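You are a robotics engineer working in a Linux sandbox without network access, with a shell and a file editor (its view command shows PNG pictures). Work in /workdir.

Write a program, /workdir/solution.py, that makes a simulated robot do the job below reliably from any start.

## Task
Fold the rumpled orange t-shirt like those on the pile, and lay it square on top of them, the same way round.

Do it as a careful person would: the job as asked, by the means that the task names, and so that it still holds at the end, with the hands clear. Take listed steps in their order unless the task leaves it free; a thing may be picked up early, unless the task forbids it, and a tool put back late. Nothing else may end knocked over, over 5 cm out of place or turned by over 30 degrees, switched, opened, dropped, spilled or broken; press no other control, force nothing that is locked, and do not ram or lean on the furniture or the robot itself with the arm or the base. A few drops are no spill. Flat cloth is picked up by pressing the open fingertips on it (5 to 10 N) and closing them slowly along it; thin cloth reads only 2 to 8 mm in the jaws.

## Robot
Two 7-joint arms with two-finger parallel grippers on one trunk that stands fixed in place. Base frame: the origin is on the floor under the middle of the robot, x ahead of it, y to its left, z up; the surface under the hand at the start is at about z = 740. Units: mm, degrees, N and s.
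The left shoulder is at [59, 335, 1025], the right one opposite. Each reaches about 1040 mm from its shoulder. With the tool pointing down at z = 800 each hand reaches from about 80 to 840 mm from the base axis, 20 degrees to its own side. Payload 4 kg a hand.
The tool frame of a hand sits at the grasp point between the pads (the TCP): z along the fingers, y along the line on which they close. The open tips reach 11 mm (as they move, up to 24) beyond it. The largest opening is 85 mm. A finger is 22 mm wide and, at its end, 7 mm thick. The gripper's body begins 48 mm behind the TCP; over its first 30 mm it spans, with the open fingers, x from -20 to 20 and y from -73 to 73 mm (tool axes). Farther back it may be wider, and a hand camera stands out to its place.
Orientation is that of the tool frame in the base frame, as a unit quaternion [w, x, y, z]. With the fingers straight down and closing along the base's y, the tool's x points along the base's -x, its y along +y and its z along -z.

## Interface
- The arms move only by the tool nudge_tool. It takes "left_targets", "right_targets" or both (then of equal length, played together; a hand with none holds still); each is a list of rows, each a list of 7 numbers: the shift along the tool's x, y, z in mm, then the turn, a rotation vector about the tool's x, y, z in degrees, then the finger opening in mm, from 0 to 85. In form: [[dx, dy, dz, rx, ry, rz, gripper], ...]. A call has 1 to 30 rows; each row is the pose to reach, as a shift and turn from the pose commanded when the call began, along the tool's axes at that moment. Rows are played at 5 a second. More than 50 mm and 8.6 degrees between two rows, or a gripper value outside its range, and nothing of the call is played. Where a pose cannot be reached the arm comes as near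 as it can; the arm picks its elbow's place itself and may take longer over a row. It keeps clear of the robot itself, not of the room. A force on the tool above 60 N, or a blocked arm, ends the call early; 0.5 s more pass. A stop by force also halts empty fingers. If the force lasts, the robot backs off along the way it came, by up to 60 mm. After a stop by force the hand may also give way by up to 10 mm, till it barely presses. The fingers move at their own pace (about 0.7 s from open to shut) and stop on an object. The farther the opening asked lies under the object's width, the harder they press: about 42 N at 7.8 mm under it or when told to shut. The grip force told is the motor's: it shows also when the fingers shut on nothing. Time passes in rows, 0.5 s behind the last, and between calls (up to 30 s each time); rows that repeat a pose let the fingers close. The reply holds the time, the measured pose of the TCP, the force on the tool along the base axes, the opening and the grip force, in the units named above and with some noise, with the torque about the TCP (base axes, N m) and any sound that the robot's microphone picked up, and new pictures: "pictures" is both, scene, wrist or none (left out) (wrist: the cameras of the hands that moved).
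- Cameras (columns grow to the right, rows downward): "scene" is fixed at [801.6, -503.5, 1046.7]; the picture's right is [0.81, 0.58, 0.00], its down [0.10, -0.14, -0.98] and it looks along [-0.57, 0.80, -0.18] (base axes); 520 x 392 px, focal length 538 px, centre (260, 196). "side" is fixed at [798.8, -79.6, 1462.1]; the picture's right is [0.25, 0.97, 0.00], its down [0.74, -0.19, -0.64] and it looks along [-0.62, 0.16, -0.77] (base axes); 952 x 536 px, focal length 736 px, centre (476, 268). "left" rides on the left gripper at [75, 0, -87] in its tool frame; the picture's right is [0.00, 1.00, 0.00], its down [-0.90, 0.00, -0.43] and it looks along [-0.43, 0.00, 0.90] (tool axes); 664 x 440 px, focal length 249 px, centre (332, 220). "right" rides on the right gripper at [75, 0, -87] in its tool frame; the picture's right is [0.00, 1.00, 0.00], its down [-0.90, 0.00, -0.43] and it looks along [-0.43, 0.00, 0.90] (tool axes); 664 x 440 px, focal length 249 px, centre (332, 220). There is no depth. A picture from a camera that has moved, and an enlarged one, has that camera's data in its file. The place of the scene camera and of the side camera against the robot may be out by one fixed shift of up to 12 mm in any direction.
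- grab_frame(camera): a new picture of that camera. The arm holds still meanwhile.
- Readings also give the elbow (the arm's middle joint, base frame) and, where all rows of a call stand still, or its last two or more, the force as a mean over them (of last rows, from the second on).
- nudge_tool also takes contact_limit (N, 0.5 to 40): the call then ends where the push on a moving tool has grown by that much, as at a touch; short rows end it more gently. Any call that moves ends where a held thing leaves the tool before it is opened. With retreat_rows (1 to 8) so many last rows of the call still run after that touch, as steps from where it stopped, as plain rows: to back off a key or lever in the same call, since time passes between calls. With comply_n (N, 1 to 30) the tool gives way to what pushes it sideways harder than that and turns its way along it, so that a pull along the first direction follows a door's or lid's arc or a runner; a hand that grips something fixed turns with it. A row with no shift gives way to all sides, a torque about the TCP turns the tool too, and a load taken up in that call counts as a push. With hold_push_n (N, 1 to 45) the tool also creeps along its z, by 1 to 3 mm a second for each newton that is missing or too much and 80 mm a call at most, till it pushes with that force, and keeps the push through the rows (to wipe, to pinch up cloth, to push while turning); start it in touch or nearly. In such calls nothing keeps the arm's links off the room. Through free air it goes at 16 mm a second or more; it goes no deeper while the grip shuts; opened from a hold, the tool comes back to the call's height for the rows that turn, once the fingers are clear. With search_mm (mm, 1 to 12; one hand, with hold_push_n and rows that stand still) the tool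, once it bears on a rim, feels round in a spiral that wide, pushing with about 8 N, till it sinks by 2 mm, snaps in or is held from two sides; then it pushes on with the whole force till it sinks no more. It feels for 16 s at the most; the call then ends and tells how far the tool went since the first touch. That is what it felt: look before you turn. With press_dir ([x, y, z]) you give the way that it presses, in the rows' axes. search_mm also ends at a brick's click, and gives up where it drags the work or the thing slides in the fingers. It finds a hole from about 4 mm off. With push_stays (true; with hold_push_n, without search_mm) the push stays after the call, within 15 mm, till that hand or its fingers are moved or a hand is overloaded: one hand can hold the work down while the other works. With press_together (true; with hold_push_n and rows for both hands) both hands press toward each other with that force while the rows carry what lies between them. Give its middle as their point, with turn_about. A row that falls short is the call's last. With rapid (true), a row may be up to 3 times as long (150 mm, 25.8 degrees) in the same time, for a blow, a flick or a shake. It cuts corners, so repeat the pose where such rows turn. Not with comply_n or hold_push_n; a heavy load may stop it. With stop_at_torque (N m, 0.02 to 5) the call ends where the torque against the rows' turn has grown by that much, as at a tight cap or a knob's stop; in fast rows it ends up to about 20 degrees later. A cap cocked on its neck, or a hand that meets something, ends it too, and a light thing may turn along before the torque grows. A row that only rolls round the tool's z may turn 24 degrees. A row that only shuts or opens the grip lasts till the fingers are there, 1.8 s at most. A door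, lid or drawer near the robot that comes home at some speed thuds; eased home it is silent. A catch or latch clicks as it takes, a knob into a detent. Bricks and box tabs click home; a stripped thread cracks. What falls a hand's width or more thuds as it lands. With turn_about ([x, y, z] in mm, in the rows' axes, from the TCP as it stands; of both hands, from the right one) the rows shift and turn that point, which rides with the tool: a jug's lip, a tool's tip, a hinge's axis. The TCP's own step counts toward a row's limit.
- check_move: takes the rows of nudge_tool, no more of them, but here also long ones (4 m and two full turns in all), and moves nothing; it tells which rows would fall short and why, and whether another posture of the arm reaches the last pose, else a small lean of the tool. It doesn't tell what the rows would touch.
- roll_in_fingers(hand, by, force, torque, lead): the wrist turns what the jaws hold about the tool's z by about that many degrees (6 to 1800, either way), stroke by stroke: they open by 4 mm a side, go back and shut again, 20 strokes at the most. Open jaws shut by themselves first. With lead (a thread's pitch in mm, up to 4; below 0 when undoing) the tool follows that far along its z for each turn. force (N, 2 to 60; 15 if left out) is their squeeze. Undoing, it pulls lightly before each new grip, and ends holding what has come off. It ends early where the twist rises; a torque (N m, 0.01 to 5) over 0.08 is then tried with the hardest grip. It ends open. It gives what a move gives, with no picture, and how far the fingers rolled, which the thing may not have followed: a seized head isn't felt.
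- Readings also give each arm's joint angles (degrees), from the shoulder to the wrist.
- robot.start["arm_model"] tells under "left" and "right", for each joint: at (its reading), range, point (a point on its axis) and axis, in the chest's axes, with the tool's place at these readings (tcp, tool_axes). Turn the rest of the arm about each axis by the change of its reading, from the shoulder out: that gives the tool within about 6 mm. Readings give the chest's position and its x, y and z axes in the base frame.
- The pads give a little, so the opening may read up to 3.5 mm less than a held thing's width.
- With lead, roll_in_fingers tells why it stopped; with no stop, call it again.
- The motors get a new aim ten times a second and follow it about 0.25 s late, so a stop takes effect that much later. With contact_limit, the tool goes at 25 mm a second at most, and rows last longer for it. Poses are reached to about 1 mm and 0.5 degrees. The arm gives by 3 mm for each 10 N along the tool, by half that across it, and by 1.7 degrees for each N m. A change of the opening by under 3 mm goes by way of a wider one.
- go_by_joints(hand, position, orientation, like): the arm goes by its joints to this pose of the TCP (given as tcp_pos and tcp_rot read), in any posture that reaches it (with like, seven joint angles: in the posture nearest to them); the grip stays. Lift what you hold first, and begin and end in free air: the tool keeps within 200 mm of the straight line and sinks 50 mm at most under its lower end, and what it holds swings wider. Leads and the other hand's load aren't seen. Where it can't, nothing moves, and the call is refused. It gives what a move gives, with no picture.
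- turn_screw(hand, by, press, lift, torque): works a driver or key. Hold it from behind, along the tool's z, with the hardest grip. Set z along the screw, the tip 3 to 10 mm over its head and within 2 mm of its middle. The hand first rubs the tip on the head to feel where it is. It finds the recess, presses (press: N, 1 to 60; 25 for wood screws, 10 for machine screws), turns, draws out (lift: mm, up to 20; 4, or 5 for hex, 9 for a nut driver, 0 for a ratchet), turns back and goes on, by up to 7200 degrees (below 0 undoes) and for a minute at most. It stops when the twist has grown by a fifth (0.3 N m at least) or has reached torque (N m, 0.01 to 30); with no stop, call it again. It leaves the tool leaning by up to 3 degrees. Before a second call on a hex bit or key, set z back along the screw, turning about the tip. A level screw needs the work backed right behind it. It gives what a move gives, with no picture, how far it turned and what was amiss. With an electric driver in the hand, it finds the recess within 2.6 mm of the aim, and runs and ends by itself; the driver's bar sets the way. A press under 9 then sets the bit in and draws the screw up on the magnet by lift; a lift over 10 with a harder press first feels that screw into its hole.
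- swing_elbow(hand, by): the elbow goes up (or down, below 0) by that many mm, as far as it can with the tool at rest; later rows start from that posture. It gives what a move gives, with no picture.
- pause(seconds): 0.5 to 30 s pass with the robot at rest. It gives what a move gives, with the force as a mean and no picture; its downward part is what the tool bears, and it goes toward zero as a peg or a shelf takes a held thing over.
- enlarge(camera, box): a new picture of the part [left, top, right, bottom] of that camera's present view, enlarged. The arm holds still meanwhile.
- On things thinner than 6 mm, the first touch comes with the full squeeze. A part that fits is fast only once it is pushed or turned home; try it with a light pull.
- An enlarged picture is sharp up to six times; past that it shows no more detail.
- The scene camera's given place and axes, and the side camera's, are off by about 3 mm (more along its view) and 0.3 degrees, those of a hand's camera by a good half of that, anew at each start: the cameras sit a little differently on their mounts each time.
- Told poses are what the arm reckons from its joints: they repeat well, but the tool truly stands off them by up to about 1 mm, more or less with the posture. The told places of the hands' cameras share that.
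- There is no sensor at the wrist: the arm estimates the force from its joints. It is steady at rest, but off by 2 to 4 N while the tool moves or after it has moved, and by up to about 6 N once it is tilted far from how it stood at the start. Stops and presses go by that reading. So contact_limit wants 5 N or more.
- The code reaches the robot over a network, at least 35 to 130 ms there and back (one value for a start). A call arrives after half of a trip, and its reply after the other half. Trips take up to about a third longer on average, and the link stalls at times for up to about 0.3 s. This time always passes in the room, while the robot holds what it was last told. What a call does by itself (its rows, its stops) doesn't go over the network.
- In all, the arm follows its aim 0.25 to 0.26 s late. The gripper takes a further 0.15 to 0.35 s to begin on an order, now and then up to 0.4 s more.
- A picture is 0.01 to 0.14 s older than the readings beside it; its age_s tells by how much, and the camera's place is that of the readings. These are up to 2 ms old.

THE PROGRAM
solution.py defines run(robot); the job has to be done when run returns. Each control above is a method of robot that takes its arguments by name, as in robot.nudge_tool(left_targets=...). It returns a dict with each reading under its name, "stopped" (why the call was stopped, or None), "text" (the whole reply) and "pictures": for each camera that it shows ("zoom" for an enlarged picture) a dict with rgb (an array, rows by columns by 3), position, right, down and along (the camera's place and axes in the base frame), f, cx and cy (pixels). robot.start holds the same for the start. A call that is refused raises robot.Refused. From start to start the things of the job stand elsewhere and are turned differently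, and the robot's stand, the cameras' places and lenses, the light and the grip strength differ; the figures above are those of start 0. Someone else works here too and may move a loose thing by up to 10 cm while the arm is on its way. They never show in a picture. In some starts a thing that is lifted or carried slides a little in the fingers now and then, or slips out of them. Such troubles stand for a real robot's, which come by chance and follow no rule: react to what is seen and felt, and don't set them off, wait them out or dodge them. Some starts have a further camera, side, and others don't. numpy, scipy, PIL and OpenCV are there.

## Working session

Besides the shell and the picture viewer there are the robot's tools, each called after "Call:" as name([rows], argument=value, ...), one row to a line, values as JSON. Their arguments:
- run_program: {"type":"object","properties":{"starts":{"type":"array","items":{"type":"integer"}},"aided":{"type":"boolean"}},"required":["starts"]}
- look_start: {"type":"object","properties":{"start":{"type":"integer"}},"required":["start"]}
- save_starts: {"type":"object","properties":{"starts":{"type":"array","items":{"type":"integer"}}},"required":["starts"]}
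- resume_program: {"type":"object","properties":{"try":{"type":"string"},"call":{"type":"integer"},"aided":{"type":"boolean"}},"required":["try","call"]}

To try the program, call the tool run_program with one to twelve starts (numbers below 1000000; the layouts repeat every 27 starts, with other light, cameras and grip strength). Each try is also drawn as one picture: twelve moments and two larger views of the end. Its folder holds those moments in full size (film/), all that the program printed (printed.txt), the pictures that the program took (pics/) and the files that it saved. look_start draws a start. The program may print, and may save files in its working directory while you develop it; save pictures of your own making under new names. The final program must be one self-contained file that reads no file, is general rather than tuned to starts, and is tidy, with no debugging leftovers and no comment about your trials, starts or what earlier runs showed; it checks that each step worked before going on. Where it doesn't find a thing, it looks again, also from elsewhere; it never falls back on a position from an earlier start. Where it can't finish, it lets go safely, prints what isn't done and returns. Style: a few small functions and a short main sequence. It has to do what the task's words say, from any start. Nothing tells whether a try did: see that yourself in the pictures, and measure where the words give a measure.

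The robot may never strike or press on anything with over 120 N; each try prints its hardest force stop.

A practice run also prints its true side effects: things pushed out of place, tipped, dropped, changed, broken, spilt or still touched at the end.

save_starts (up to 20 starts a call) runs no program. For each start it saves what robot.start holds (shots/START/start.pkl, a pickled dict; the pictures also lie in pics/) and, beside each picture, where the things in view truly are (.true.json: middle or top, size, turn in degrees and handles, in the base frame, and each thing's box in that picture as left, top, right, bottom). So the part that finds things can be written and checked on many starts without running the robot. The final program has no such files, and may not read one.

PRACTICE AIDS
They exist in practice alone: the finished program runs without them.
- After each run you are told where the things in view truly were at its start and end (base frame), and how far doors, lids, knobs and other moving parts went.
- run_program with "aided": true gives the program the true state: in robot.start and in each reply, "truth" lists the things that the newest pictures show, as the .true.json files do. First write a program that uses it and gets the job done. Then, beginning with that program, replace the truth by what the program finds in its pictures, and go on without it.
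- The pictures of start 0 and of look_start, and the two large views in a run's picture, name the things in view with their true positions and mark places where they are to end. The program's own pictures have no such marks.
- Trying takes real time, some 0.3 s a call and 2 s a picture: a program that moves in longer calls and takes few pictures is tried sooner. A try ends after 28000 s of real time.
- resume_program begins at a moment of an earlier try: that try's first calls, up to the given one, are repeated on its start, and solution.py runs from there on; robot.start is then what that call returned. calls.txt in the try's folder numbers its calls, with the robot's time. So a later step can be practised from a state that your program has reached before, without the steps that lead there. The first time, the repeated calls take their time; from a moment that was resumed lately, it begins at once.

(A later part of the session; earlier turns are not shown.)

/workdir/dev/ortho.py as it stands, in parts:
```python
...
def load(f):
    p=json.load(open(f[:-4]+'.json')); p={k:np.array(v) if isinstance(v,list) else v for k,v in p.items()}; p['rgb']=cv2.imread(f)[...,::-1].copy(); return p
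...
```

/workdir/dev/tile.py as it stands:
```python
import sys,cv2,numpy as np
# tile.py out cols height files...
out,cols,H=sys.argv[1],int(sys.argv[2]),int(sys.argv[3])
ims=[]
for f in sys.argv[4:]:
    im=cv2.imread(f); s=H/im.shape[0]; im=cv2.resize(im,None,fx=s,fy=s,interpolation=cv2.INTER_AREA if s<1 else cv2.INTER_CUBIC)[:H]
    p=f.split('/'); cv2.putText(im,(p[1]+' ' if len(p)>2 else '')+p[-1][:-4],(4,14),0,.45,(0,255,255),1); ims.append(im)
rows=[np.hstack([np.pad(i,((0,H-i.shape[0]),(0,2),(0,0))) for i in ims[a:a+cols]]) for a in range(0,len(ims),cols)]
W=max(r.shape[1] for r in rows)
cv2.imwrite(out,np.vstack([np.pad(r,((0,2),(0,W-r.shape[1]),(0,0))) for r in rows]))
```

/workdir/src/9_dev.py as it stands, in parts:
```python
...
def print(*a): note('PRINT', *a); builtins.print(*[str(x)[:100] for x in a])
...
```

```bash
cd /workdir && cat src/9_dev.py; cat dev/ed.py dev/sum.py dev/strip.py dev/mock.py dev/mkres.py dev/x0.py dev/v.sh dev/t2.py
```

```text
import time, pickle, builtins, re
DEV = dict(t0=time.time(), k=0, im=None, truth=None, time=0, calls=0)
np.set_printoptions(precision=1, suppress=True, linewidth=200, legacy='1.25')
def note(*a):
    s = re.sub(r'(\d{2,}\.\d|\d\.\d{3})\d+', r'\1', ' '.join(map(str, a))).replace('array', '')
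    with open('log.txt', 'a') as f: builtins.print(f"[{DEV['time']:.0f}|{time.time()-DEV['t0']:.0f}|{DEV['calls']}]", s, file=f)
def print(*a): note('PRINT', *a); builtins.print(*[str(x)[:100] for x in a])
def dev_call(arms, tool, args):
    l = arms.reading; DEV['time'] = l['time']; DEV['calls'] += 1
    extra = [x for x in l['text'].split('\n') if not x.startswith(('left_', 'right_', 'time', 'chest', 'left joints', 'right joints'))]
    note(' .', tool[:5], [k for k in args if k in ('hold_push_n', 'contact_limit', 'rapid')] or '', extra or '', *[
        f"\n      {h[0]}: {arms.pose(h).round().astype(int)} F{l[h+'_wrist_force']} w{l[h+'_gripper_width']} g{l[h+'_gripper_force']} q{[round(q) for q in l[h+'_joint angles']]}" for h in HANDS])
def dev_picture(self, hand):
    r = self.robot.grab_frame(camera=hand); DEV['calls'] += 1
    for t in r.get('truth') or []:
        if t['name'] == 'orange t-shirt': DEV['truth'] = t
        elif 'folded' in t['name'] and t['centre'][2] > 765: DEV['pile'] = t
    return r['pictures'][hand]
Arms.picture = dev_picture
def dev_px(p): return int((DEV['y1'] - p[1]) / 2), int((DEV['x1'] - p[0]) / 2)
def dev_look(bench, pictures, shirt, printed, height):
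    DEV['k'] += 1; DEV['x1'], DEV['y1'] = bench.middle + [340, 380]
    G = np.stack(np.mgrid[0:660:2, 0:760:2], -1); G = np.array([DEV['x1'], DEV['y1']]) - G
    a, b = (colours_at(p, G, TABLE + height) for p in pictures)
    im = np.ascontiguousarray(np.nan_to_num(np.where(np.isnan(a), b, a)).clip(0, 255).astype('u1')[..., ::-1])
    im = cv2.convertScaleAbs(im, alpha=140 / max(1, np.median(im[..., 1])))
    T = DEV['truth']
    if T:
        for c, col in zip(T['own_corners'] + [T['neck']], [(255, 0, 0), (255, 200, 0), (0, 160, 0), (0, 255, 0), (255, 0, 255)]): cv2.circle(im, dev_px(c), 4, col, -1)
    cv2.putText(im, f"{DEV['k']} t{DEV['time']:.0f} c{DEV['calls']}", (4, 322), 0, .7, (0, 0, 0), 2)
    DEV['im'] = im; cv2.imwrite(f"o{DEV['k']:02d}.png", im)
    pickle.dump(dict(shirt=np.packbits(shirt), printed=np.packbits(printed), truth=T, middle=bench.middle, calls=DEV['calls']), open(f"o{DEV['k']:02d}.pkl", 'wb'))
    note('LOOK', DEV['k'], T and {k: T[k] for k in ('lies_open', 'top_z')})
def dev_mark(*pts):
    for p, col in zip(pts, [(0, 255, 255), (0, 0, 255)]): cv2.drawMarker(DEV['im'], dev_px(p), col, cv2.MARKER_CROSS, 16, 2)
    cv2.imwrite(f"o{DEV['k']:02d}.png", DEV['im'])
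def dev_down(picture, packet, place, found, z):
    DEV['k'] += 1; o = place + [165, 190]
    im = np.ascontiguousarray(np.nan_to_num(colours_at(picture, o - np.stack(np.mgrid[0:330, 0:380], -1), z)).clip(0, 255).astype('u1')[..., ::-1])
    im = cv2.convertScaleAbs(im, alpha=140 / max(1, np.percentile(im[..., 1], 75)))
    for p, col in [(packet, (255, 0, 0))] + [(f, (0, 255, 0)) for f in found]:
        cv2.polylines(im, [np.int32([(o - p.at(a * p.size[0] / 2, b * p.size[1] / 2))[::-1] for a, b in ((1, 1), (1, -1), (-1, -1), (-1, 1))])], True, col, 1)
    cv2.putText(im, f"{DEV['k']} t{DEV['time']:.0f} c{DEV['calls']}", (4, 322), 0, .7, (0, 0, 0), 2)
    cv2.imwrite(f"o{DEV['k']:02d}.png", im); note('DOWN', DEV['k'], found, DEV['truth'] and {k: v for k, v in DEV['truth'].items() if k not in ('name', 'box')})

def dev_final(bench):
    r = bench.arms.robot; p = r.start['pictures'].get('scene') or r.grab_frame(camera='scene')['pictures']['scene']
    c = np.append(bench.pile.origin, 785) - p['position']; d = c @ p['along']
    u, v, s = p['cx'] + p['f'] * c @ p['right'] / d, p['cy'] + p['f'] * c @ p['down'] / d, p['f'] * 180 / d
    H, W = p['rgb'].shape[:2]; box = [int(max(0, u - s)), int(max(0, v - s * .6)), int(min(W, u + s)), int(min(H, v + s * .6))]
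    if DEV['truth']: pickle.dump((DEV['truth'], DEV.get('pile')), open('final.pkl', 'wb'))
    if d > 100 and box[2] - box[0] > 30 and box[3] - box[1] > 20:
        cv2.imwrite('side.png', r.enlarge(camera='scene', box=box)['pictures']['zoom']['rgb'][..., ::-1])
def variant(robot):
    k = int(abs(robot.start['left_tcp_pos'][0]) * 10 + abs(robot.start['right_tcp_pos'][1]) * 10)
    a, b = k % 2, k // 2 % 2
    DEV['reject'] = [a] if FORCE else []
    note('VARIANT', a, b)
FORCE = False
def dev_reject(k):
    if k in DEV['reject']: DEV['reject'] = []; note('FORCED'); return True
def guarded(f):
    def g(robot):
        variant(robot)
        try: f(robot)
        except Exception as e:
            import traceback; note('CRASH', traceback.format_exc()); builtins.print('CRASH', repr(e)[:80])
    return g
run = guarded(run)
import re,glob
def sub(old,new,count=1):
    hits=[p for p in glob.glob('/workdir/src/*.py') if old in open(p).read()]
    assert len(hits)==1,(old,hits); s=open(hits[0]).read(); assert count==0 or s.count(old)==count,(old,s.count(old))
    open(hits[0],'w').write(s.replace(old,new))
def put(name,text):
    """replace the def `name` (top level or method) by text"""
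    for p in sorted(glob.glob('/workdir/src/[1-4]*.py')):
        s=open(p).read(); m=re.search(r'^( *)def %s\(.*\n(?:\1 +.*\n|\n(?=\n*\1 +\S))*'%name,s,re.M)
        if m: open(p,'w').write(s[:m.start()]+(text.lstrip('\n') if text else '')+(s[m.end():] if text else s[m.end():].lstrip('\n'))); return
    raise KeyError(name)
import sys,glob,re
for R in sorted(glob.glob('/workdir/runs/'+sys.argv[1]+'_*'),key=lambda r:int(r.split('start')[1])):
    L=open(R+'/log.txt').read(); v=re.search(r'VARIANT (.*)',L); D=re.findall(r'DOWN \d+ \[Packet.*?size=\((.*?)\), fullness=([\d.]+)',L)
    print(R.split('start')[1].rjust(4),'v',v and v[1],'lays',len(re.findall(r'\] hem ',L))-1,'pk',*[f"{d[0]} {d[1][:4]}" for d in D[1::3]],'|',*re.findall(r'result (.*)',L),'| z',*re.findall(r"top_z': (\d+)",L)[-2:],'F',max(abs(float(x)) for f in re.findall(r' F\[(.*?)\]',L) for x in f.split(',')))
import sys,glob,cv2,numpy as np
# strip.py scale cols first last runs...
sc,cols,a,b=float(sys.argv[1]),int(sys.argv[2]),int(sys.argv[3]),int(sys.argv[4])
rows=[]; flow=cols<0; cols=abs(cols); allims=[]
for pat in sys.argv[5:]:
  for R in sorted(glob.glob('/workdir/runs/'+pat),key=lambda r:(r.split('_start')[0],int(r.split('start')[1]))):
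    ims=[cv2.resize(cv2.imread(f),None,fx=sc,fy=sc,interpolation=cv2.INTER_AREA) for f in sorted(glob.glob(R+'/o[0-9]*.png'))[a:b or None]]
    if not ims: continue
    cv2.putText(ims[0],R.split('start')[1],(2,14),0,.5,(0,255,255),2)
    if flow: allims+=ims; continue
    for i in range(0,len(ims),cols): rows.append(np.hstack(ims[i:i+cols]))
for i in range(0,len(allims),cols): rows.append(np.hstack(allims[i:i+cols]))
W=max(r.shape[1] for r in rows)
cv2.imwrite('/workdir/v/a.png',np.vstack([np.pad(r,((0,2),(0,W-r.shape[1]),(0,0))) for r in rows]))
import sys,glob,os,numpy as np; os.makedirs('/tmp/mock',exist_ok=True); os.chdir('/tmp/mock'); sys.path[:0]=['/workdir','/workdir/dev']
import solution; solution.dev_final=lambda b:0; from ortho import load
from scipy.spatial.transform import Rotation as R
class Done(BaseException): pass
class Robot:
    class Refused(Exception): pass
    def __init__(s,run,slip,seed):
        s.pics={h:[f for f in sorted(glob.glob(f'/workdir/runs/{run}/pics/*_{h}.png')) if '/000_' not in f] for h in ('left','right')}
        n=len(s.pics['right']); rest=s.pics['left'][n:]
        if run<'018' and len(rest)==3: s.pics['left'][n:]=[rest[1],rest[0],rest[2]]
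        s.p={'left':np.array([500,200,1050.]),'right':np.array([500,-200,1050.])}; s.R={h:R.from_quat([0,1,0,0]) for h in s.p}; s.w={h:85. for h in s.p}; s.t=0; s.slip=slip; s.rng=np.random.default_rng(seed); s.start=s.rep()
    def rep(s,stopped=None):
        d=dict(time=s.t,stopped=stopped,text='')
        for h in s.p: d.update({h+'_tcp_pos':list(s.p[h]),h+'_tcp_rot':list(np.roll(s.R[h].as_quat(),1)),h+'_gripper_width':s.w[h],h+'_gripper_force':10*(s.w[h]<10),h+'_wrist_force':[0,0,0],h+'_joint angles':solution.EASY_POSTURE})
        return d
    def nudge_tool(s,**k):
        f=3 if k.get('rapid') else 1; stopped=None
        assert len({len(k[h+'_targets']) for h in s.p if h+'_targets' in k})==1
        for h in s.p:
            if h+'_targets' not in k: continue
            rows=np.array([[0]*7]+k[h+'_targets']); assert 2<=len(rows)<=31 and np.isfinite(rows).all() and (rows[:,6]>=0).all() and (rows[:,6]<=85).all()
            Q=R.from_rotvec(rows[:,3:6],degrees=True)
            assert np.linalg.norm(np.diff(rows[:,:3],axis=0),axis=1).max()<=50*f and np.degrees((Q[:-1].inv()*Q[1:]).magnitude()).max()<=8.6*f,'step'
            assert (s.p[h]+s.R[h].apply(rows[:,:3]+Q.apply([0,0,24])))[:,2].min()>738,'table'
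            s.p[h]=s.p[h]+s.R[h].apply(rows[-1,:3]); s.R[h]=s.R[h]*Q[-1]; s.w[h]=rows[-1,6] or (s.w[h] if s.w[h]<8 else 7.)
            if s.w[h]==7 and s.rng.random()<s.slip: s.w[h]=0; stopped='the held thing left the tool'
        s.t+=len(rows)/5; return s.rep(stopped)
    def go_by_joints(s,hand,position,orientation,like): s.p[hand]=np.array(position); s.R[hand]=R.from_quat(np.roll(orientation,-1)); return s.rep()
    def pause(s,seconds): return s.rep()
    def grab_frame(s,camera):
        if not s.pics[camera]: raise Done
        return dict(s.rep(),pictures={camera:load(s.pics[camera].pop(0))})
if os.path.exists('log.txt'): os.remove('log.txt')
for k,a in enumerate(sys.argv[1:]):
    run,_,slip=a.partition(':')
    try: solution.run(Robot(run,float(slip or 0),k)); print(a,'returned')
    except Done: print(a,'out of pictures')
os.system("grep -s -A25 CRASH log.txt | grep -v '\\^' | tail -8")
# writes dev/_benches.py: bench data of earlier runs, for resumed experiments
import glob,re
out=[]
for R in sorted(glob.glob('/workdir/runs/0*')):
    try: L=open(R+'/log.txt').read()
    except FileNotFoundError: continue
    m=re.search(r'bench \S+ \S+ \S+ \[(.*?)\] Packet\(origin=\(\[(.*?)\]\), angle=(\S+), size=\(\[\s*([\d.]+)\s*,\s*([\d.]+)\s*\]\), fullness=([\d.]+).*?\) (\S+)',L)
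    if m and int(R.split('/')[-1][:3])>=17: out.append(([float(v) for v in m[1].split()],[float(v) for v in m[2].split(',')],*map(float,m.groups()[2:]),[int(t) for t in re.findall(r'\[(\d+)\|\d+\|\d+\] (?:LOOK|DOWN)',L)]))
open('/workdir/dev/_benches.py','w').write(f'''
BENCHES={out!r}
def resumed(robot):
    bench=Bench(Arms(robot)); y=np.mean([bench.arms.place(h)[1] for h in HANDS]); DEV['time']=t=robot.start['time']
    b=min(BENCHES,key=lambda b:min(30,abs(b[0][1]-y))+20*min(abs(t-u) for u in b[-1]))
    bench.middle=np.array(b[0]); bench.pile=Packet(np.array(b[1]),b[2],np.array(b[3:5]),b[5],0); bench.pile_top=b[6]; note('resumed',b)
    return bench
''')
def snap(bench,name):
    r=bench.arms.robot
    for cam in ('scene',):
        p=r.start['pictures'].get(cam) or r.grab_frame(camera=cam)['pictures'][cam]
        c=np.append(np.mean([bench.arms.place(h) for h in HANDS],0),830)-p['position']; d=c@p['along']
        u,v,s=p['cx']+p['f']*c@p['right']/d,p['cy']+p['f']*c@p['down']/d,p['f']*230/d
        H,W=p['rgb'].shape[:2]; box=[int(max(0,u-s)),int(max(0,v-s*.7)),int(min(W,u+s)),int(min(H,v+s*.7))]
        try: im=r.enlarge(camera=cam,box=box)['pictures']['zoom']['rgb']
        except Exception as e: note('snap',e); return
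        DEV['k']+=1; cv2.imwrite(f"o{DEV['k']:02d}.png",cv2.resize(im[...,::-1],(380,330),interpolation=cv2.INTER_AREA))
def tz(bench,n): note('TZ',n,{k:DEV['truth'][k] for k in ('top_z','centre','neck')})
cd /workdir; date; rm -f v/a.png; R=$(ls runs | tail -${1:-1}); python3 dev/strip.py 1 6 ${2:-1} 0 $R; for r in $R; do grep -h "DOWN\|PRINT\|CRASH\|TZ\|level" runs/$r/log.txt | sed "s/{'centre.*//" | cut -c1-150; done
import sys,glob,json,os,time; os.chdir('/workdir/v'); sys.path[:0]=['/workdir','/workdir/dev']
from solution import *; from ortho import load
import builtins; print=builtins.print
def state(f):
    d=pickle.load(open(f,'rb'))
    for k in ('shirt','printed'): d[k]=np.unpackbits(d[k])[:GRID[...,0].size].reshape(GRID.shape[:2])>0
    return d
if __name__=='__main__':
  for f in sorted(glob.glob('/workdir/runs/014*/o01.pkl')):
    d=state(f); A=d['truth']['own_corners'][3][:2]
    print([(round(float(s),2),int(distance(p,A))) for p,s in sorted(find_corners(d['shirt']),key=lambda c:-c[1])])
  d=state('/workdir/runs/014_start24/o10.pkl'); print(fit_packet(d['shirt'],d['printed']))
  print(fit_packet(Packet(np.array([500,0.]),13,230,200,1).covers(GRID,0),d['printed']&False))
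  for t in ([598,544,800,-48,*(55*direction(42)),0],[681,428,800,-27,*(55*direction(63)),0],[800,0,760,0,0,0,0]): print(within_reach('right',np.array(t)))
```

```bash
cd /workdir && for s in 30 33 37 39 40 44 45 47 50 51; do echo "== $s"; grep -h "FORCED\|PRINT\|result" runs/028_start$s/log.txt | cut -c1-130; done; ls runs/028_start30
```

```text
== 30
[303|1277|125] result [10.6  3.4] [6.2 2.5] 0.905 1.115
[303|1277|125] FORCED
[303|1277|125] PRINT Setback: the shirt does not lie square on the pile
[610|2808|263] PRINT Trying again: the fingers shut on nothing
[666|2978|287] PRINT Setback: the folded shirt is not like those on the pile
[667|2979|288] PRINT Not done: the shirt does not lie neatly folded on the pile.
== 33
[260|995|112] result [4.3 5.3] [5.1 1. ] 0.915 0.148
[260|996|112] FORCED
[260|996|112] PRINT Setback: the shirt does not lie square on the pile
[748|3247|321] result [6.3 0.7] [5.  0.1] 0.903 3.015
== 37
[217|765|97] FORCED
[217|765|97] PRINT Setback: the folded shirt is not like those on the pile
[228|786|104] PRINT While spreading the shirt: the fingers shut on nothing
[517|2454|225] PRINT Setback: the shirt would not lie flat
[518|2459|226] PRINT Not done: the shirt does not lie neatly folded on the pile.
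== 39
[215|766|97] FORCED
[215|766|97] PRINT Setback: the folded shirt is not like those on the pile
[542|2510|228] PRINT Setback: the shirt would not lie flat
[544|2511|229] PRINT Not done: the shirt does not lie neatly folded on the pile.
== 40
[208|759|97] PRINT Setback: the folded shirt is not like those on the pile
[417|1824|194] PRINT Trying again: the fingers shut on nothing
[482|2050|219] FORCED
[482|2050|219] PRINT Setback: the folded shirt is not like those on the pile
[483|2051|220] PRINT Not done: the shirt does not lie neatly folded on the pile.
== 44
[202|762|93] PRINT Trying again: the fingers shut on nothing
[258|1021|116] PRINT Setback: the folded shirt is not like those on the pile
[555|2549|241] FORCED
[555|2549|241] PRINT Setback: the folded shirt is not like those on the pile
[556|2550|242] PRINT Not done: the shirt does not lie neatly folded on the pile.
== 45
[191|738|90] PRINT Setback: the sides are not folded straight
[340|1352|164] PRINT Setback: the sides are not folded straight
[342|1353|165] PRINT Not done: the shirt does not lie neatly folded on the pile.
== 47
[210|734|97] FORCED
[210|734|97] PRINT Setback: the folded shirt is not like those on the pile
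[223|760|104] PRINT While spreading the shirt: the fingers shut on nothing
[491|2165|224] PRINT Trying again: the fingers shut on nothing
[598|2752|262] result [5.1 5.2] [5.4 7.3] 0.909 1.217
== 50
[293|1128|123] result [7.2 6.8] [13.7  3.9] 0.888 3.054
[293|1129|123] FORCED
[293|1129|123] PRINT Setback: the shirt does not lie square on the pile
[596|2565|257] PRINT Trying again: the fingers shut on nothing
[703|2974|295] result [9.9 8.5] [12.2 14.2] 0.892 3.678
== 51
[242|1044|108] FORCED
[242|1044|108] PRINT Setback: the folded shirt is not like those on the pile
[628|3042|271] PRINT Trying again: the fingers shut on nothing
[684|3260|294] PRINT Setback: the folded shirt is not like those on the pile
[686|3261|295] PRINT Not done: the shirt does not lie neatly folded on the pile.
calls.txt
film
film.png
final.pkl
log.txt
o01.pkl
o01.png
o02.pkl
o02.png
o03.pkl
o03.png
o04.pkl
o04.png
o05.pkl
o05.png
o06.pkl
o06.png
o07.pkl
o07.png
o08.pkl
o08.png
o09.pkl
o09.png
o10.pkl
o10.png
o11.png
o12.png
o13.png
o14.pkl
o14.png
o15.pkl
o15.png
o16.pkl
o16.png
o17.pkl
o17.png
o18.pkl
o18.png
o19.pkl
o19.png
o20.pkl
o20.png
o21.pkl
o21.png
o22.pkl
o22.png
o23.pkl
o23.png
o24.pkl
o24.png
o25.pkl
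o25.png
o26.pkl
o26.png
o27.pkl
o27.png
o28.png
o29.png
pics
printed.txt
solution.py
```

```bash
cd /workdir && rm -f v/a.png; python3 dev/strip.py 0.5 -10 0 0 '028_start30' '028_start45'
```

```text
(no output)
```

View /workdir/v/a.png

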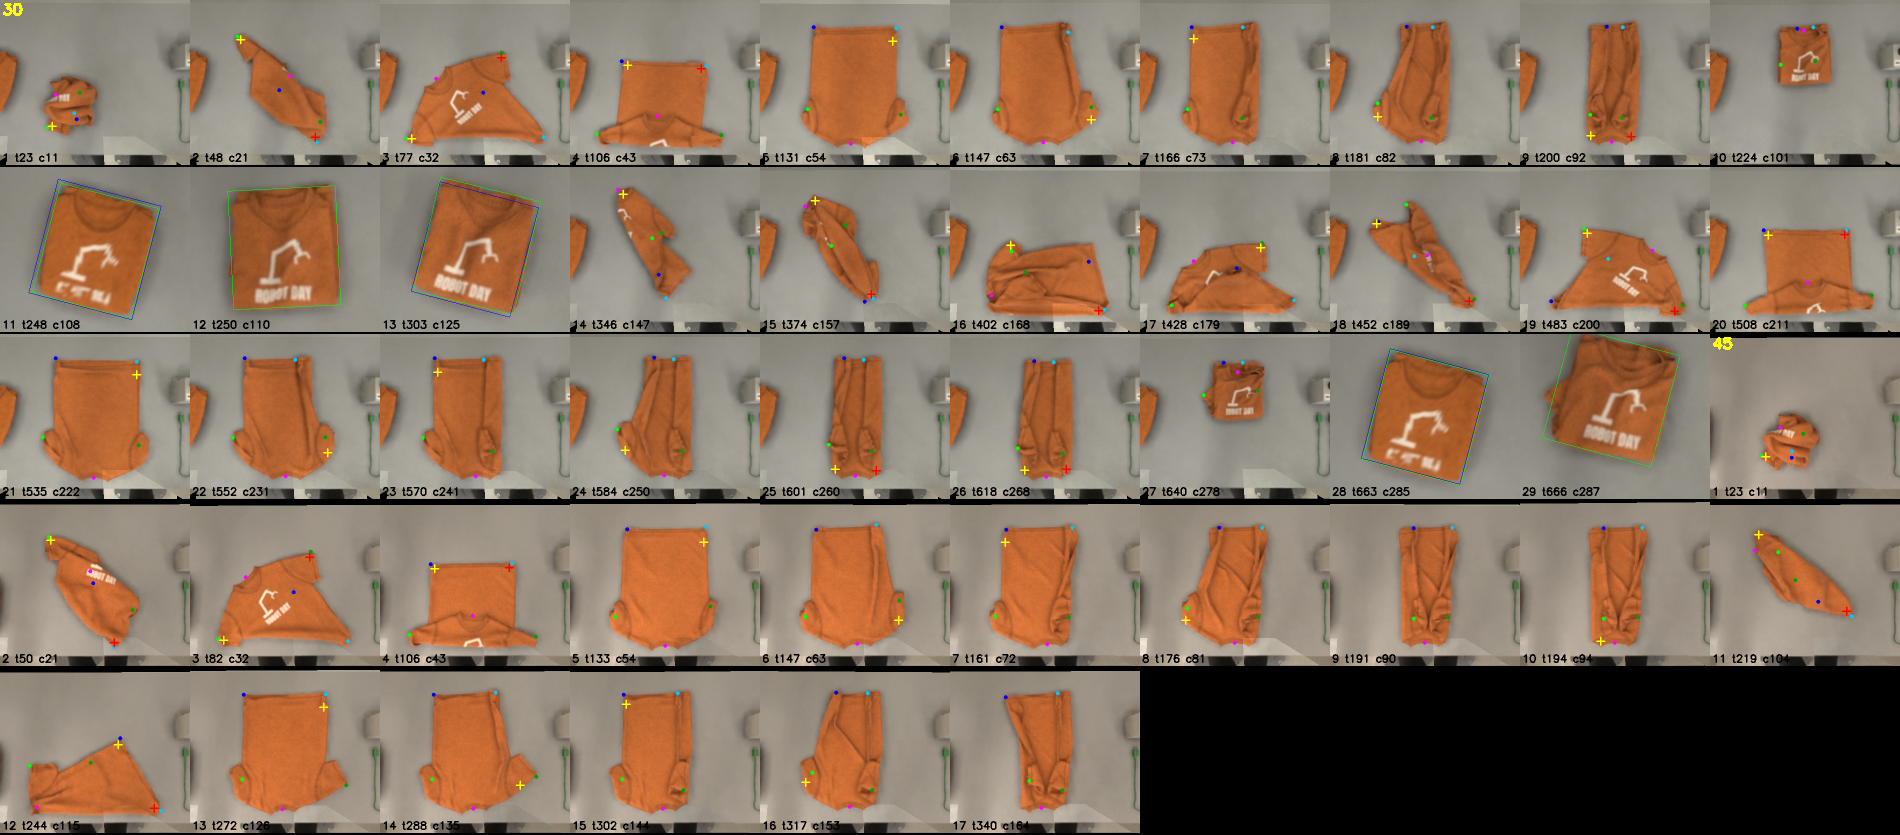

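```bash
cd /workdir && for s in 40 44 50 51 47 33; do echo $s $(ls runs/028_start$s/o*.png | wc -l); done; R=runs/028_start; python3 dev/tile.py v/a.png 7 240 ${R}40/o0[5-9].png ${R}40/o1[02].png ${R}44/o0[5-9].png ${R}44/o1[13].png ${R}50/o0[6-9].png ${R}50/o1[013].png $(ls ${R}50/o*.png | tail -10 | sed -n '1,5p;7p;10p') $(ls ${R}51/o*.png | tail -9 | sed -n '1,5p;7p;9p')
```

```text
40 25
44 27
50 30
51 32
47 29
33 32
```

View /workdir/v/a.png

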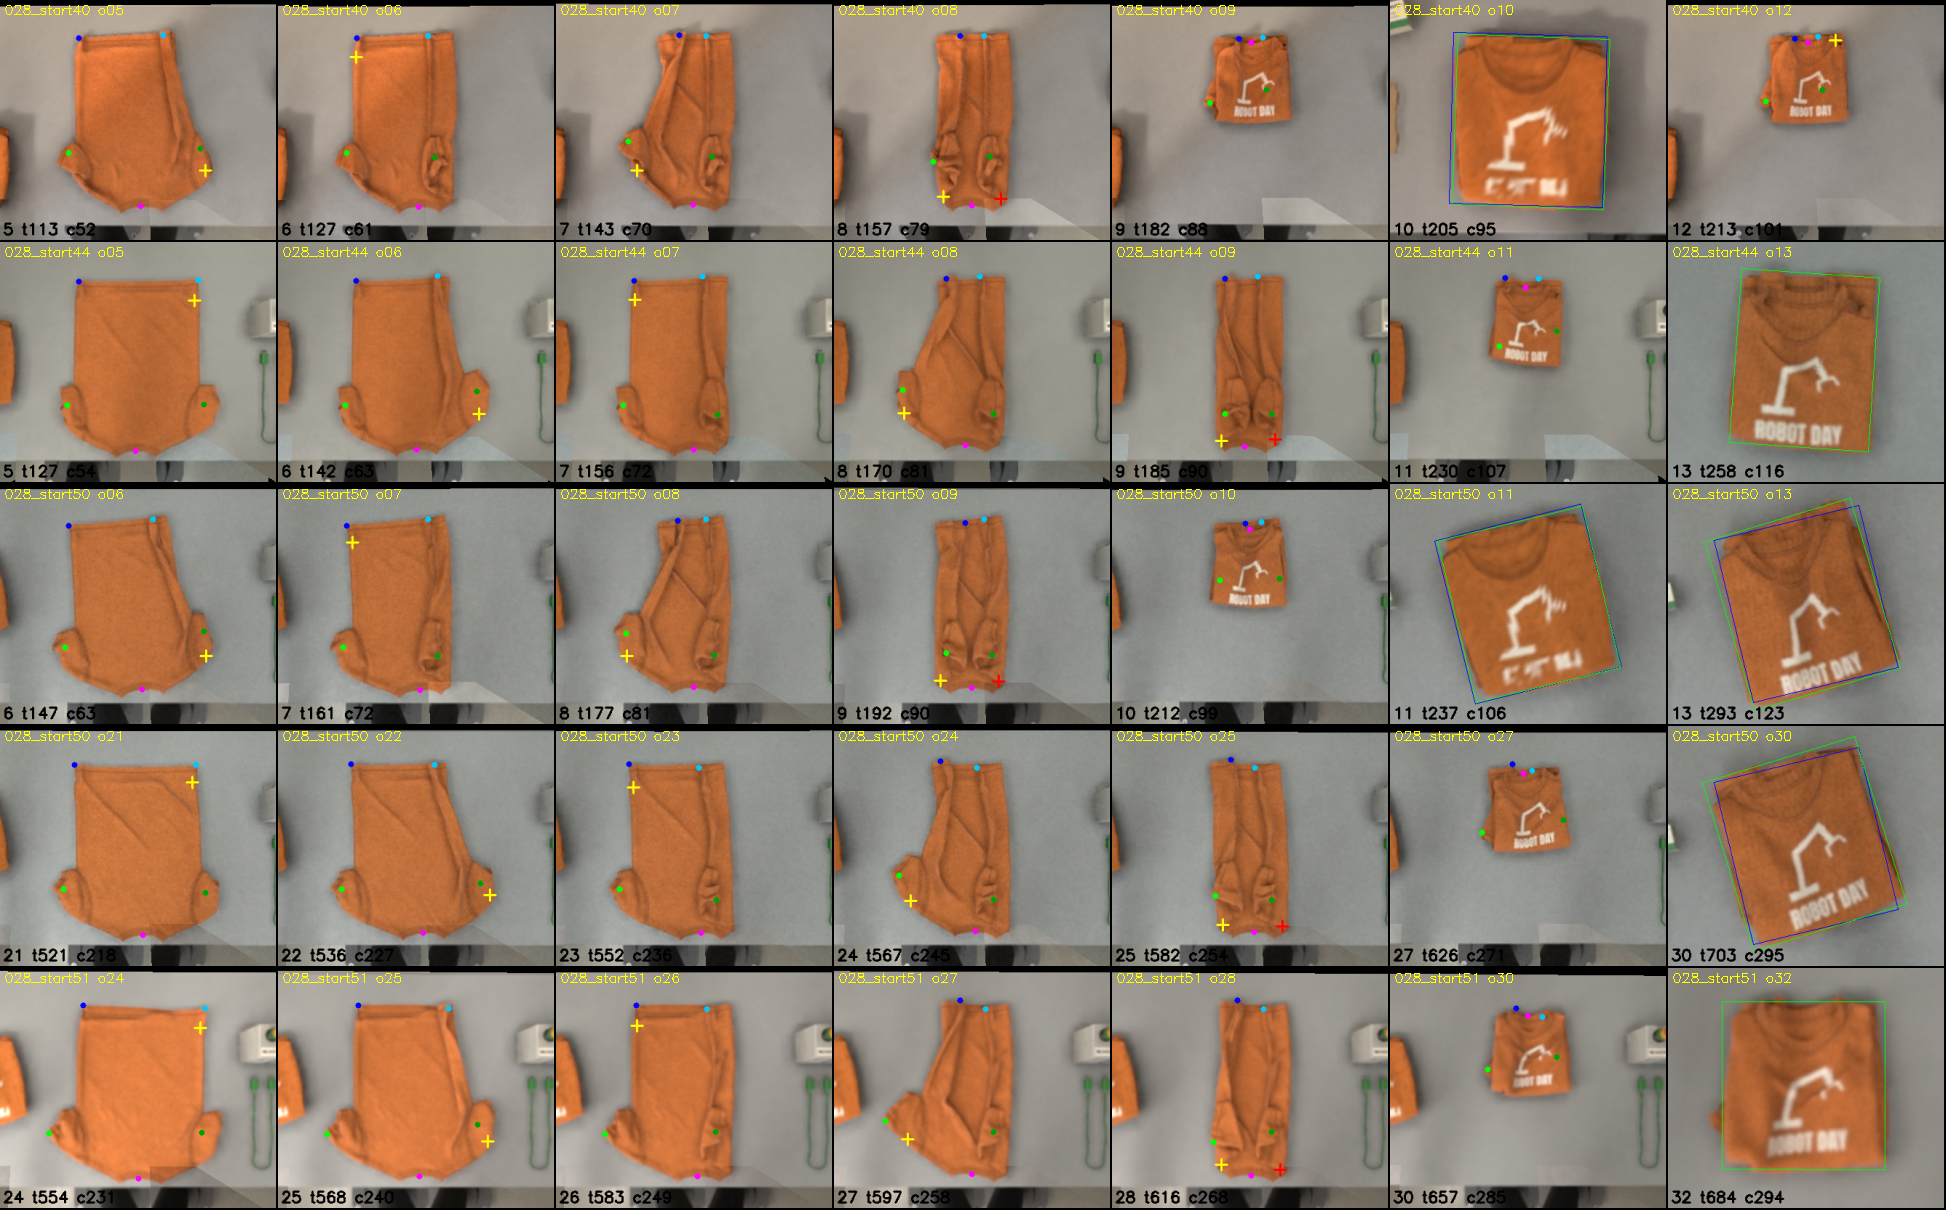

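```bash
cd /workdir && rm -f v/a.png; python3 dev/strip.py 0.42 -12 12 24 '028_start37' '028_start39' 028_start51 028_start33 028_start47 028_start44
```

```text
(no output)
```

View /workdir/v/a.png

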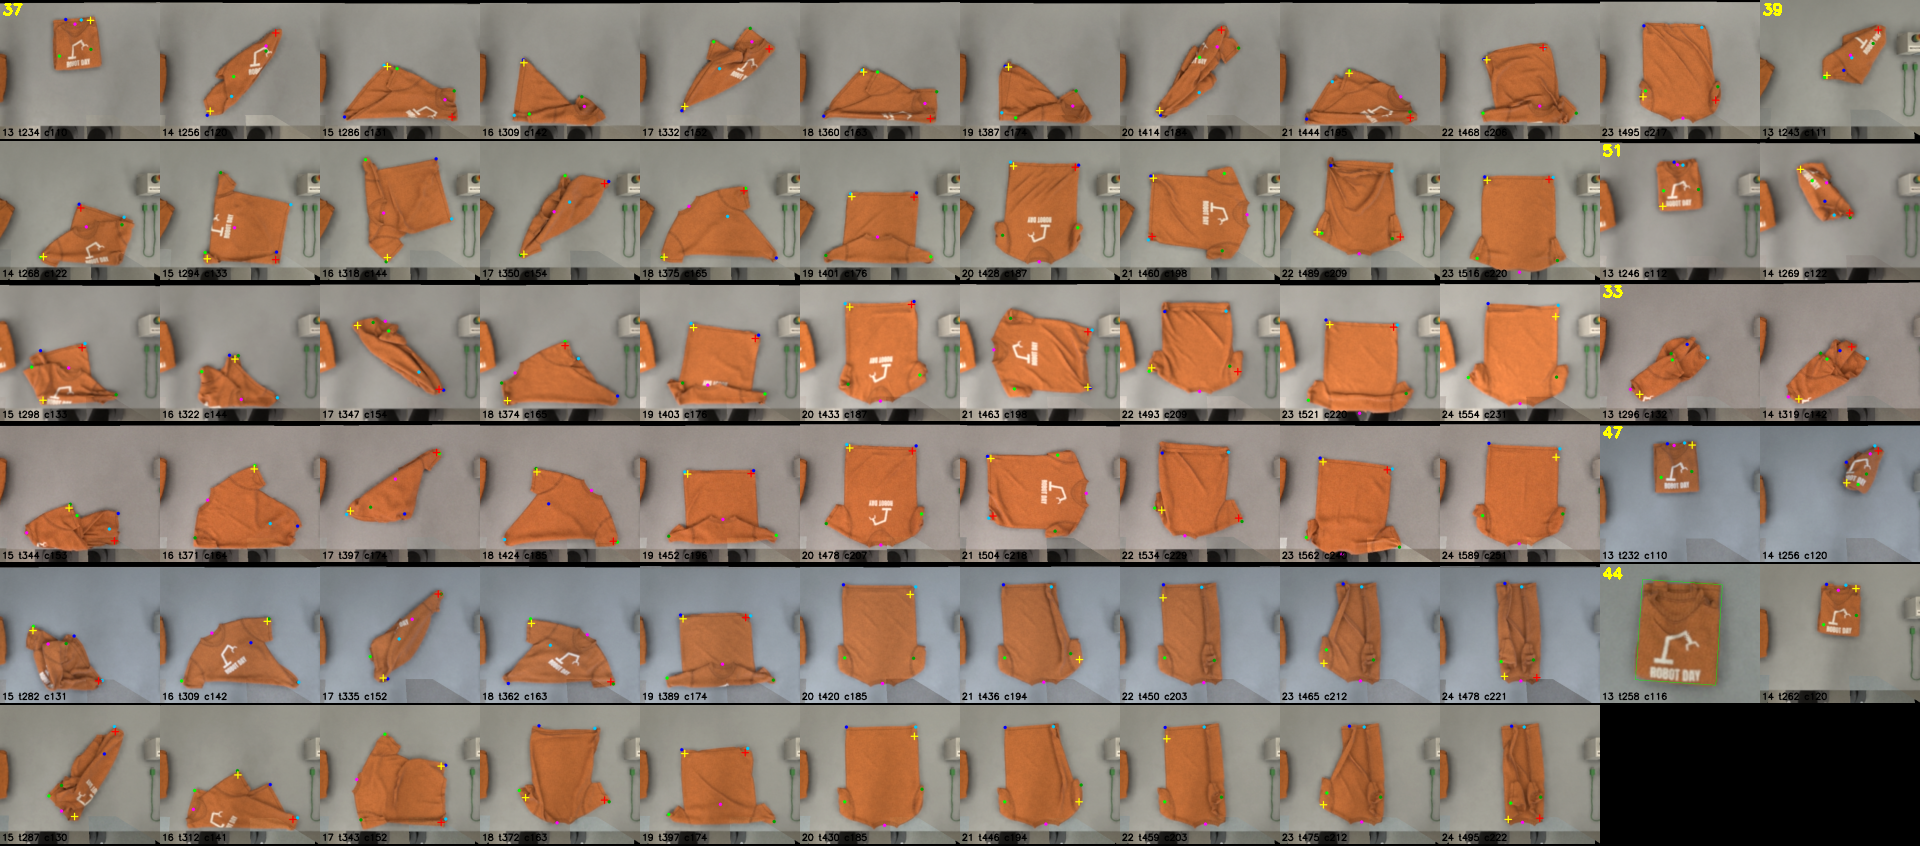

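```bash
cd /workdir && python3 - <<'E'
import glob,re
d={}
for R in sorted(glob.glob('runs/0*')):
    try: L=open(R+'/log.txt').read()
    except: continue
    m=re.search(r'bench (\S+) (\S+) (\S+) \[(.*?)\] Packet\(origin=\(\[(.*?)\]\), angle=(\S+),',L)
    if m: d[int(R.split('start')[1])%27]=m.groups()
for k in sorted(d,key=lambda k:float(d[k][3].split()[1])): print(k,*d[k])
E
```

```text
14 294.0 -648.0 -54.0  550. -351. 508.1,  67.  -6.519
15 340.0 -598.0 -44.0  596. -321. 558.6, 102.9 26.0
8 290.0 -546.0 64.0  546. -241. 527. , 210.5 25.1
19 342.0 -522.0 100.0  598. -211. 530.1, 227.1 9.562
17 292.0 -472.0 182.0  548. -145. 554.8, 293.9 1.937
1 192.0 -424.0 160.0  516. -132. 423.2, 302.1 -17.9
12 344.0 -422.0 160.0  600. -131. 567.9, 311.1 -28.6
5 192.0 -422.0 208.0  516. -107. 381. , 319.4 -1.264
16 244.0 -396.0 186.0  516. -105. 481.4, 333.3 -27.1
20 192.0 -470.0 234.0 516. -96. 488.2, 353.7 5.596
0 244.0 -422.0 238.0 516. -92. 468.9, 373.3 -15.5
4 342.0 -422.0 276.0 598. -54. 577.3, 414.4 -17.3
6 344.0 -420.0 284.0 600. -46. 668.5, 406.9 -6.815
13 240.0 -402.0 304.0 516. -26. 395.8, 428.3 -6.539
9 290.0 -374.0 314.0 546. -16. 486. , 440.2 9.882
23 292.0 -368.0 322.0 548.  -8. 580.1, 456.8 14.4
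2 292.0 -308.0 304.0 548.  -2. 503.6, 451.8 -24.3
25 342.0 -422.0 334.0 598.   0. 572., 445. -0.973
7 294.0 -350.0 364.0 550.   0. 466., 476. -1.151
10 340.0 -424.0 336.0 596.   0. 568.7, 449.1 -1.556
18 242.0 -310.0 386.0 516.  20. 440.9, 500.7 -3.007
24 292.0 -252.0 308.0 548.  28. 570.7, 443.1 14.2
11 192.0 -300.0 398.0 516.  30. 391.1, 514.5 2.856
26 292.0 -244.0 362.0 548.  59. 596.2, 486.6 8.002
3 242.0 -90.0 488.0 516. 199. 543.1, 626.3 -15.0
```

```bash
cd /workdir && cat > dev/pw.py <<'E'
# grip widths after the pinches of the folding stage
import glob,re,sys
for R in sorted(glob.glob('/workdir/runs/'+sys.argv[1]+'_*'),key=lambda r:int(r.split('start')[1])):
    L=open(R+'/log.txt').read().split('\n'); on=False; out=[]
    for i,l in enumerate(L):
        if '] hem ' in l: on=False
        if 'flat?' in l and not any('] hem ' in m for m in L[i+1:i+45]): on=True; out.append('|')
        if on and 'hold_push' in l:
            w=[(m.strip()[0],re.search(r' w([\d.-]+)',m)[1]) for m in L[i+1:i+3] if re.search(r' 0\] F',m)]
            out.append('+'.join(a+b for a,b in w))
    print(R.split('start')[1],*out)
E
python3 dev/pw.py 028; python3 dev/pw.py 026; grep -h edges runs/028_start{30,44,45}/log.txt | cut -c1-100
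```

```text
30 | l2.8 l2.8 l7.1 l2.8 l2.3+r3.9 l3.2 | l2.3 l3.2 l6.0 l4.4 l0.0+r3.9 l2.3+r5.5
33 | r3.5 r4.0 l3.3 l3.3 l3.5+r5.3 l3.3 | r4.0 r4.4 l2.9 l3.3 l4.8+r3.5
37 | r3.3 r2.9 l3.3 l7.9 l2.9+r4.4
39 | r3.0 r3.4 l2.7 l4.2 l3.0+r5.3 | l3.0+r3.4
40 | r2.9 r4.0 l2.9 l7.9 l2.9+r4.3 | r3.2 r4.0 l2.9 l3.6 l0.7+r2.0 l2.0+r4.3
44 | r2.7 r6.5 l2.7 l3.1 l0.0+r4.1 l3.7+r4.1 | r3.7 r3.1 l2.7 l4.4 l2.0+r3.7
45 | r2.9 r4.0 l3.1 l3.6 | r4.8 r3.6 l2.9 l3.6
47 | r2.3 r4.0 l3.3 l3.6 l2.6+r4.0 | r5.0 r4.0 l3.3 l2.6 l0.0+r4.0 l4.3+r4.0
50 | r3.0 r2.7 l2.7 l2.7 l2.7+r3.0 l3.4 | r3.0 r4.2 l2.7 l3.0 l0.0+r4.6 l3.4+r6.1
51 | r2.8 r3.2 l4.0 l3.6 l2.4+r4.0 | r2.4 r3.2 l2.8 l3.6 l0.0+r4.8 l2.8+r6.0
1 | r3.6 r3.3 l3.3 l4.3 l3.6+r3.6
2 | r3.7 r4.8 l3.0 l3.7 l3.3+r4.4
3 | l2.8 l2.8 l3.6 l2.4
5 | r2.3 r3.2 l3.2 l3.7 l2.8+r3.7
7 | r3.1 r3.1 l2.4 l1.8 l2.1+r6.6
8 | r2.4 r7.7 r2.4 r3.6
9 | r2.1 r3.2 l3.2 l2.8 l3.2+r3.9
14 | r3.1 r2.4 r3.1 r4.8 l3.1+r3.1
15 | r3.0 r2.3 r3.0 r4.2 l4.2+r5.3
19 | r4.3 r3.2 r2.8 r3.6 l2.4+r4.8
23 | r3.2 r3.2 l4.3 l7.9 l7.2
25 | r3.2 r3.9 l5.3 l2.3
[147|596|63] edges -1 100.2 [126. 191. 217. 190. 144. 127. 109. 101.  90.]
[166|649|73] edges -1 100.2 [ 95.  97.  97.  98. 100.  97.  95.  93.  88.]
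[181|690|82] edges 1 100.2 [118. 175. 195. 162. 132. 114.  95.  91.  94.]
[200|738|92] edges 1 100.2 [ 94.  99. 101.  96.  96.  96.  93.  91.  96.]
[552|2630|231] edges -1 95.8 [129. 177. 184. 185. 117.  96.  95.  91.  88.]
[570|2681|241] edges -1 95.8 [99. 93. 96. 97. 95. 94. 95. 91. 88.]
[584|2737|250] edges 1 95.8 [109. 159. 188. 189. 133. 114.  95.  91.  88.]
[601|2785|260] edges 1 95.8 [ 89.  95. 108.  95.  93.  88.  91.  91.  90.]
[142|559|63] edges -1 95.7 [118. 177. 199. 200. 128. 112.  99.  87.  90.]
[156|599|72] edges -1 95.7 [98. 97. 91. 84. 86. 90. 89. 89. 88.]
[170|639|81] edges 1 95.7 [114. 179. 197. 196. 152. 132. 111.  89.  90.]
[185|685|90] edges 1 95.7 [82. 89. 87. 86. 88. 88. 85. 85. 90.]
[446|2036|194] edges -1 95.2 [130. 168. 180. 170. 130. 114.  98.  86.  82.]
[459|2091|203] edges -1 95.2 [96. 98. 94. 94. 96. 94. 92. 88. 82.]
[475|2144|212] edges 1 95.2 [112. 192. 208. 200. 150. 124.  98.  90.  92.]
[495|2200|222] edges 1 95.2 [90. 90. 92. 92. 92. 94. 88. 90. 92.]
[147|608|63] edges -1 97.6 [122. 178. 192. 186. 148. 138. 126. 114. 102.]
[161|648|72] edges -1 97.6 [ 90.  94.  96.  98.  96.  94. 106. 116. 124.]
[176|693|81] edges 1 97.6 [120. 192. 208. 186. 148. 130. 112.  98. 102.]
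[191|738|90] edges 1 97.6 [ 90.  92.  92.  94.  94.  94.  92.  98. 102.]
[288|1183|135] edges -1 97.6 [116. 185. 243. 221. 138. 122. 108.  93.  91.]
[302|1242|144] edges -1 97.6 [ 94.  95.  95.  93. 102. 104. 100.  97.  93.]
[317|1298|153] edges 1 97.6 [150. 198. 201. 209. 155. 144. 132. 116. 103.]
[340|1352|164] edges 1 97.6 [ 86.  83.  87.  91.  97. 102. 126. 148. 163.]
```

```bash
cd /workdir && python3 - <<'E'
import glob,pickle,re
for i,f in enumerate(sorted(glob.glob('runs/02[5-9]*/final.pkl'))):
    t,p=pickle.load(open(f,'rb'))
    if i==0: print(t,p)
    L=open(f.replace('final.pkl','log.txt')).read()
    print(f[5:16],{k:v for k,v in t.items() if k in('size','top_z','lies_open')},re.findall('result (.*)',L)[-1])
E
```

```text
{'name': 'orange t-shirt', 'centre': [414.0, 304.0, 795.0], 'corners': [[290.0, 228.0, 804.0], [505.0, 194.0, 791.0], [550.0, 364.0, 789.0], [359.0, 436.0, 805.0]], 'top_z': 817.0, 'own_corners': [[529.0, 288.0, 788.0], [485.0, 233.0, 794.0], [373.0, 282.0, 791.0], [405.0, 394.0, 798.0]], 'lies_open': 0.27, 'neck': [529.0, 274.0, 786.0]} {'name': 'folded orange t-shirt', 'centre': [424.0, 302.0, 771.0], 'size': [215.0, 244.0, 21.0], 'yaw': -105.0, 'tilt': 0, 'foot_top_z': [761.0, 781.0]}
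026_start1/ {'top_z': 817.0, 'lies_open': 0.27} [4.9 6.1] [3.7 9.7] 0.869 0.388
026_start14 {'top_z': 844.0, 'lies_open': 0.24} [-4.5  9.6] [-10.2   5.1] 0.886 -1.978
026_start15 {'top_z': 824.0, 'lies_open': 0.24} [3.3 2.8] [-1.3  0.9] 0.888 0.216
026_start19 {'top_z': 836.0, 'lies_open': 0.24} [0.6 0.2] [-3.  -4.6] 0.912 -0.200
026_start2/ {'top_z': 816.0, 'lies_open': 0.28} [4.4 6.4] [5.8 8.7] 0.900 -1.207
026_start5/ {'top_z': 815.0, 'lies_open': 0.27} [4.1 7.3] [ 2.8 11.4] 0.891 -0.429
026_start7/ {'top_z': 823.0, 'lies_open': 0.27} [9.5 2.3] [13.4  4. ] 0.839 1.532
026_start9/ {'top_z': 819.0, 'lies_open': 0.27} [1.6 8.6] [1.  9.2] 0.854 1.885
028_start30 {'top_z': 815.0, 'lies_open': 0.27} [10.6  3.4] [6.2 2.5] 0.905 1.115
028_start33 {'top_z': 814.0, 'lies_open': 0.26} [6.3 0.7] [5.  0.1] 0.903 3.015
028_start47 {'top_z': 819.0, 'lies_open': 0.28} [5.1 5.2] [5.4 7.3] 0.909 1.217
028_start50 {'top_z': 815.0, 'lies_open': 0.29} [9.9 8.5] [12.2 14.2] 0.892 3.678
```

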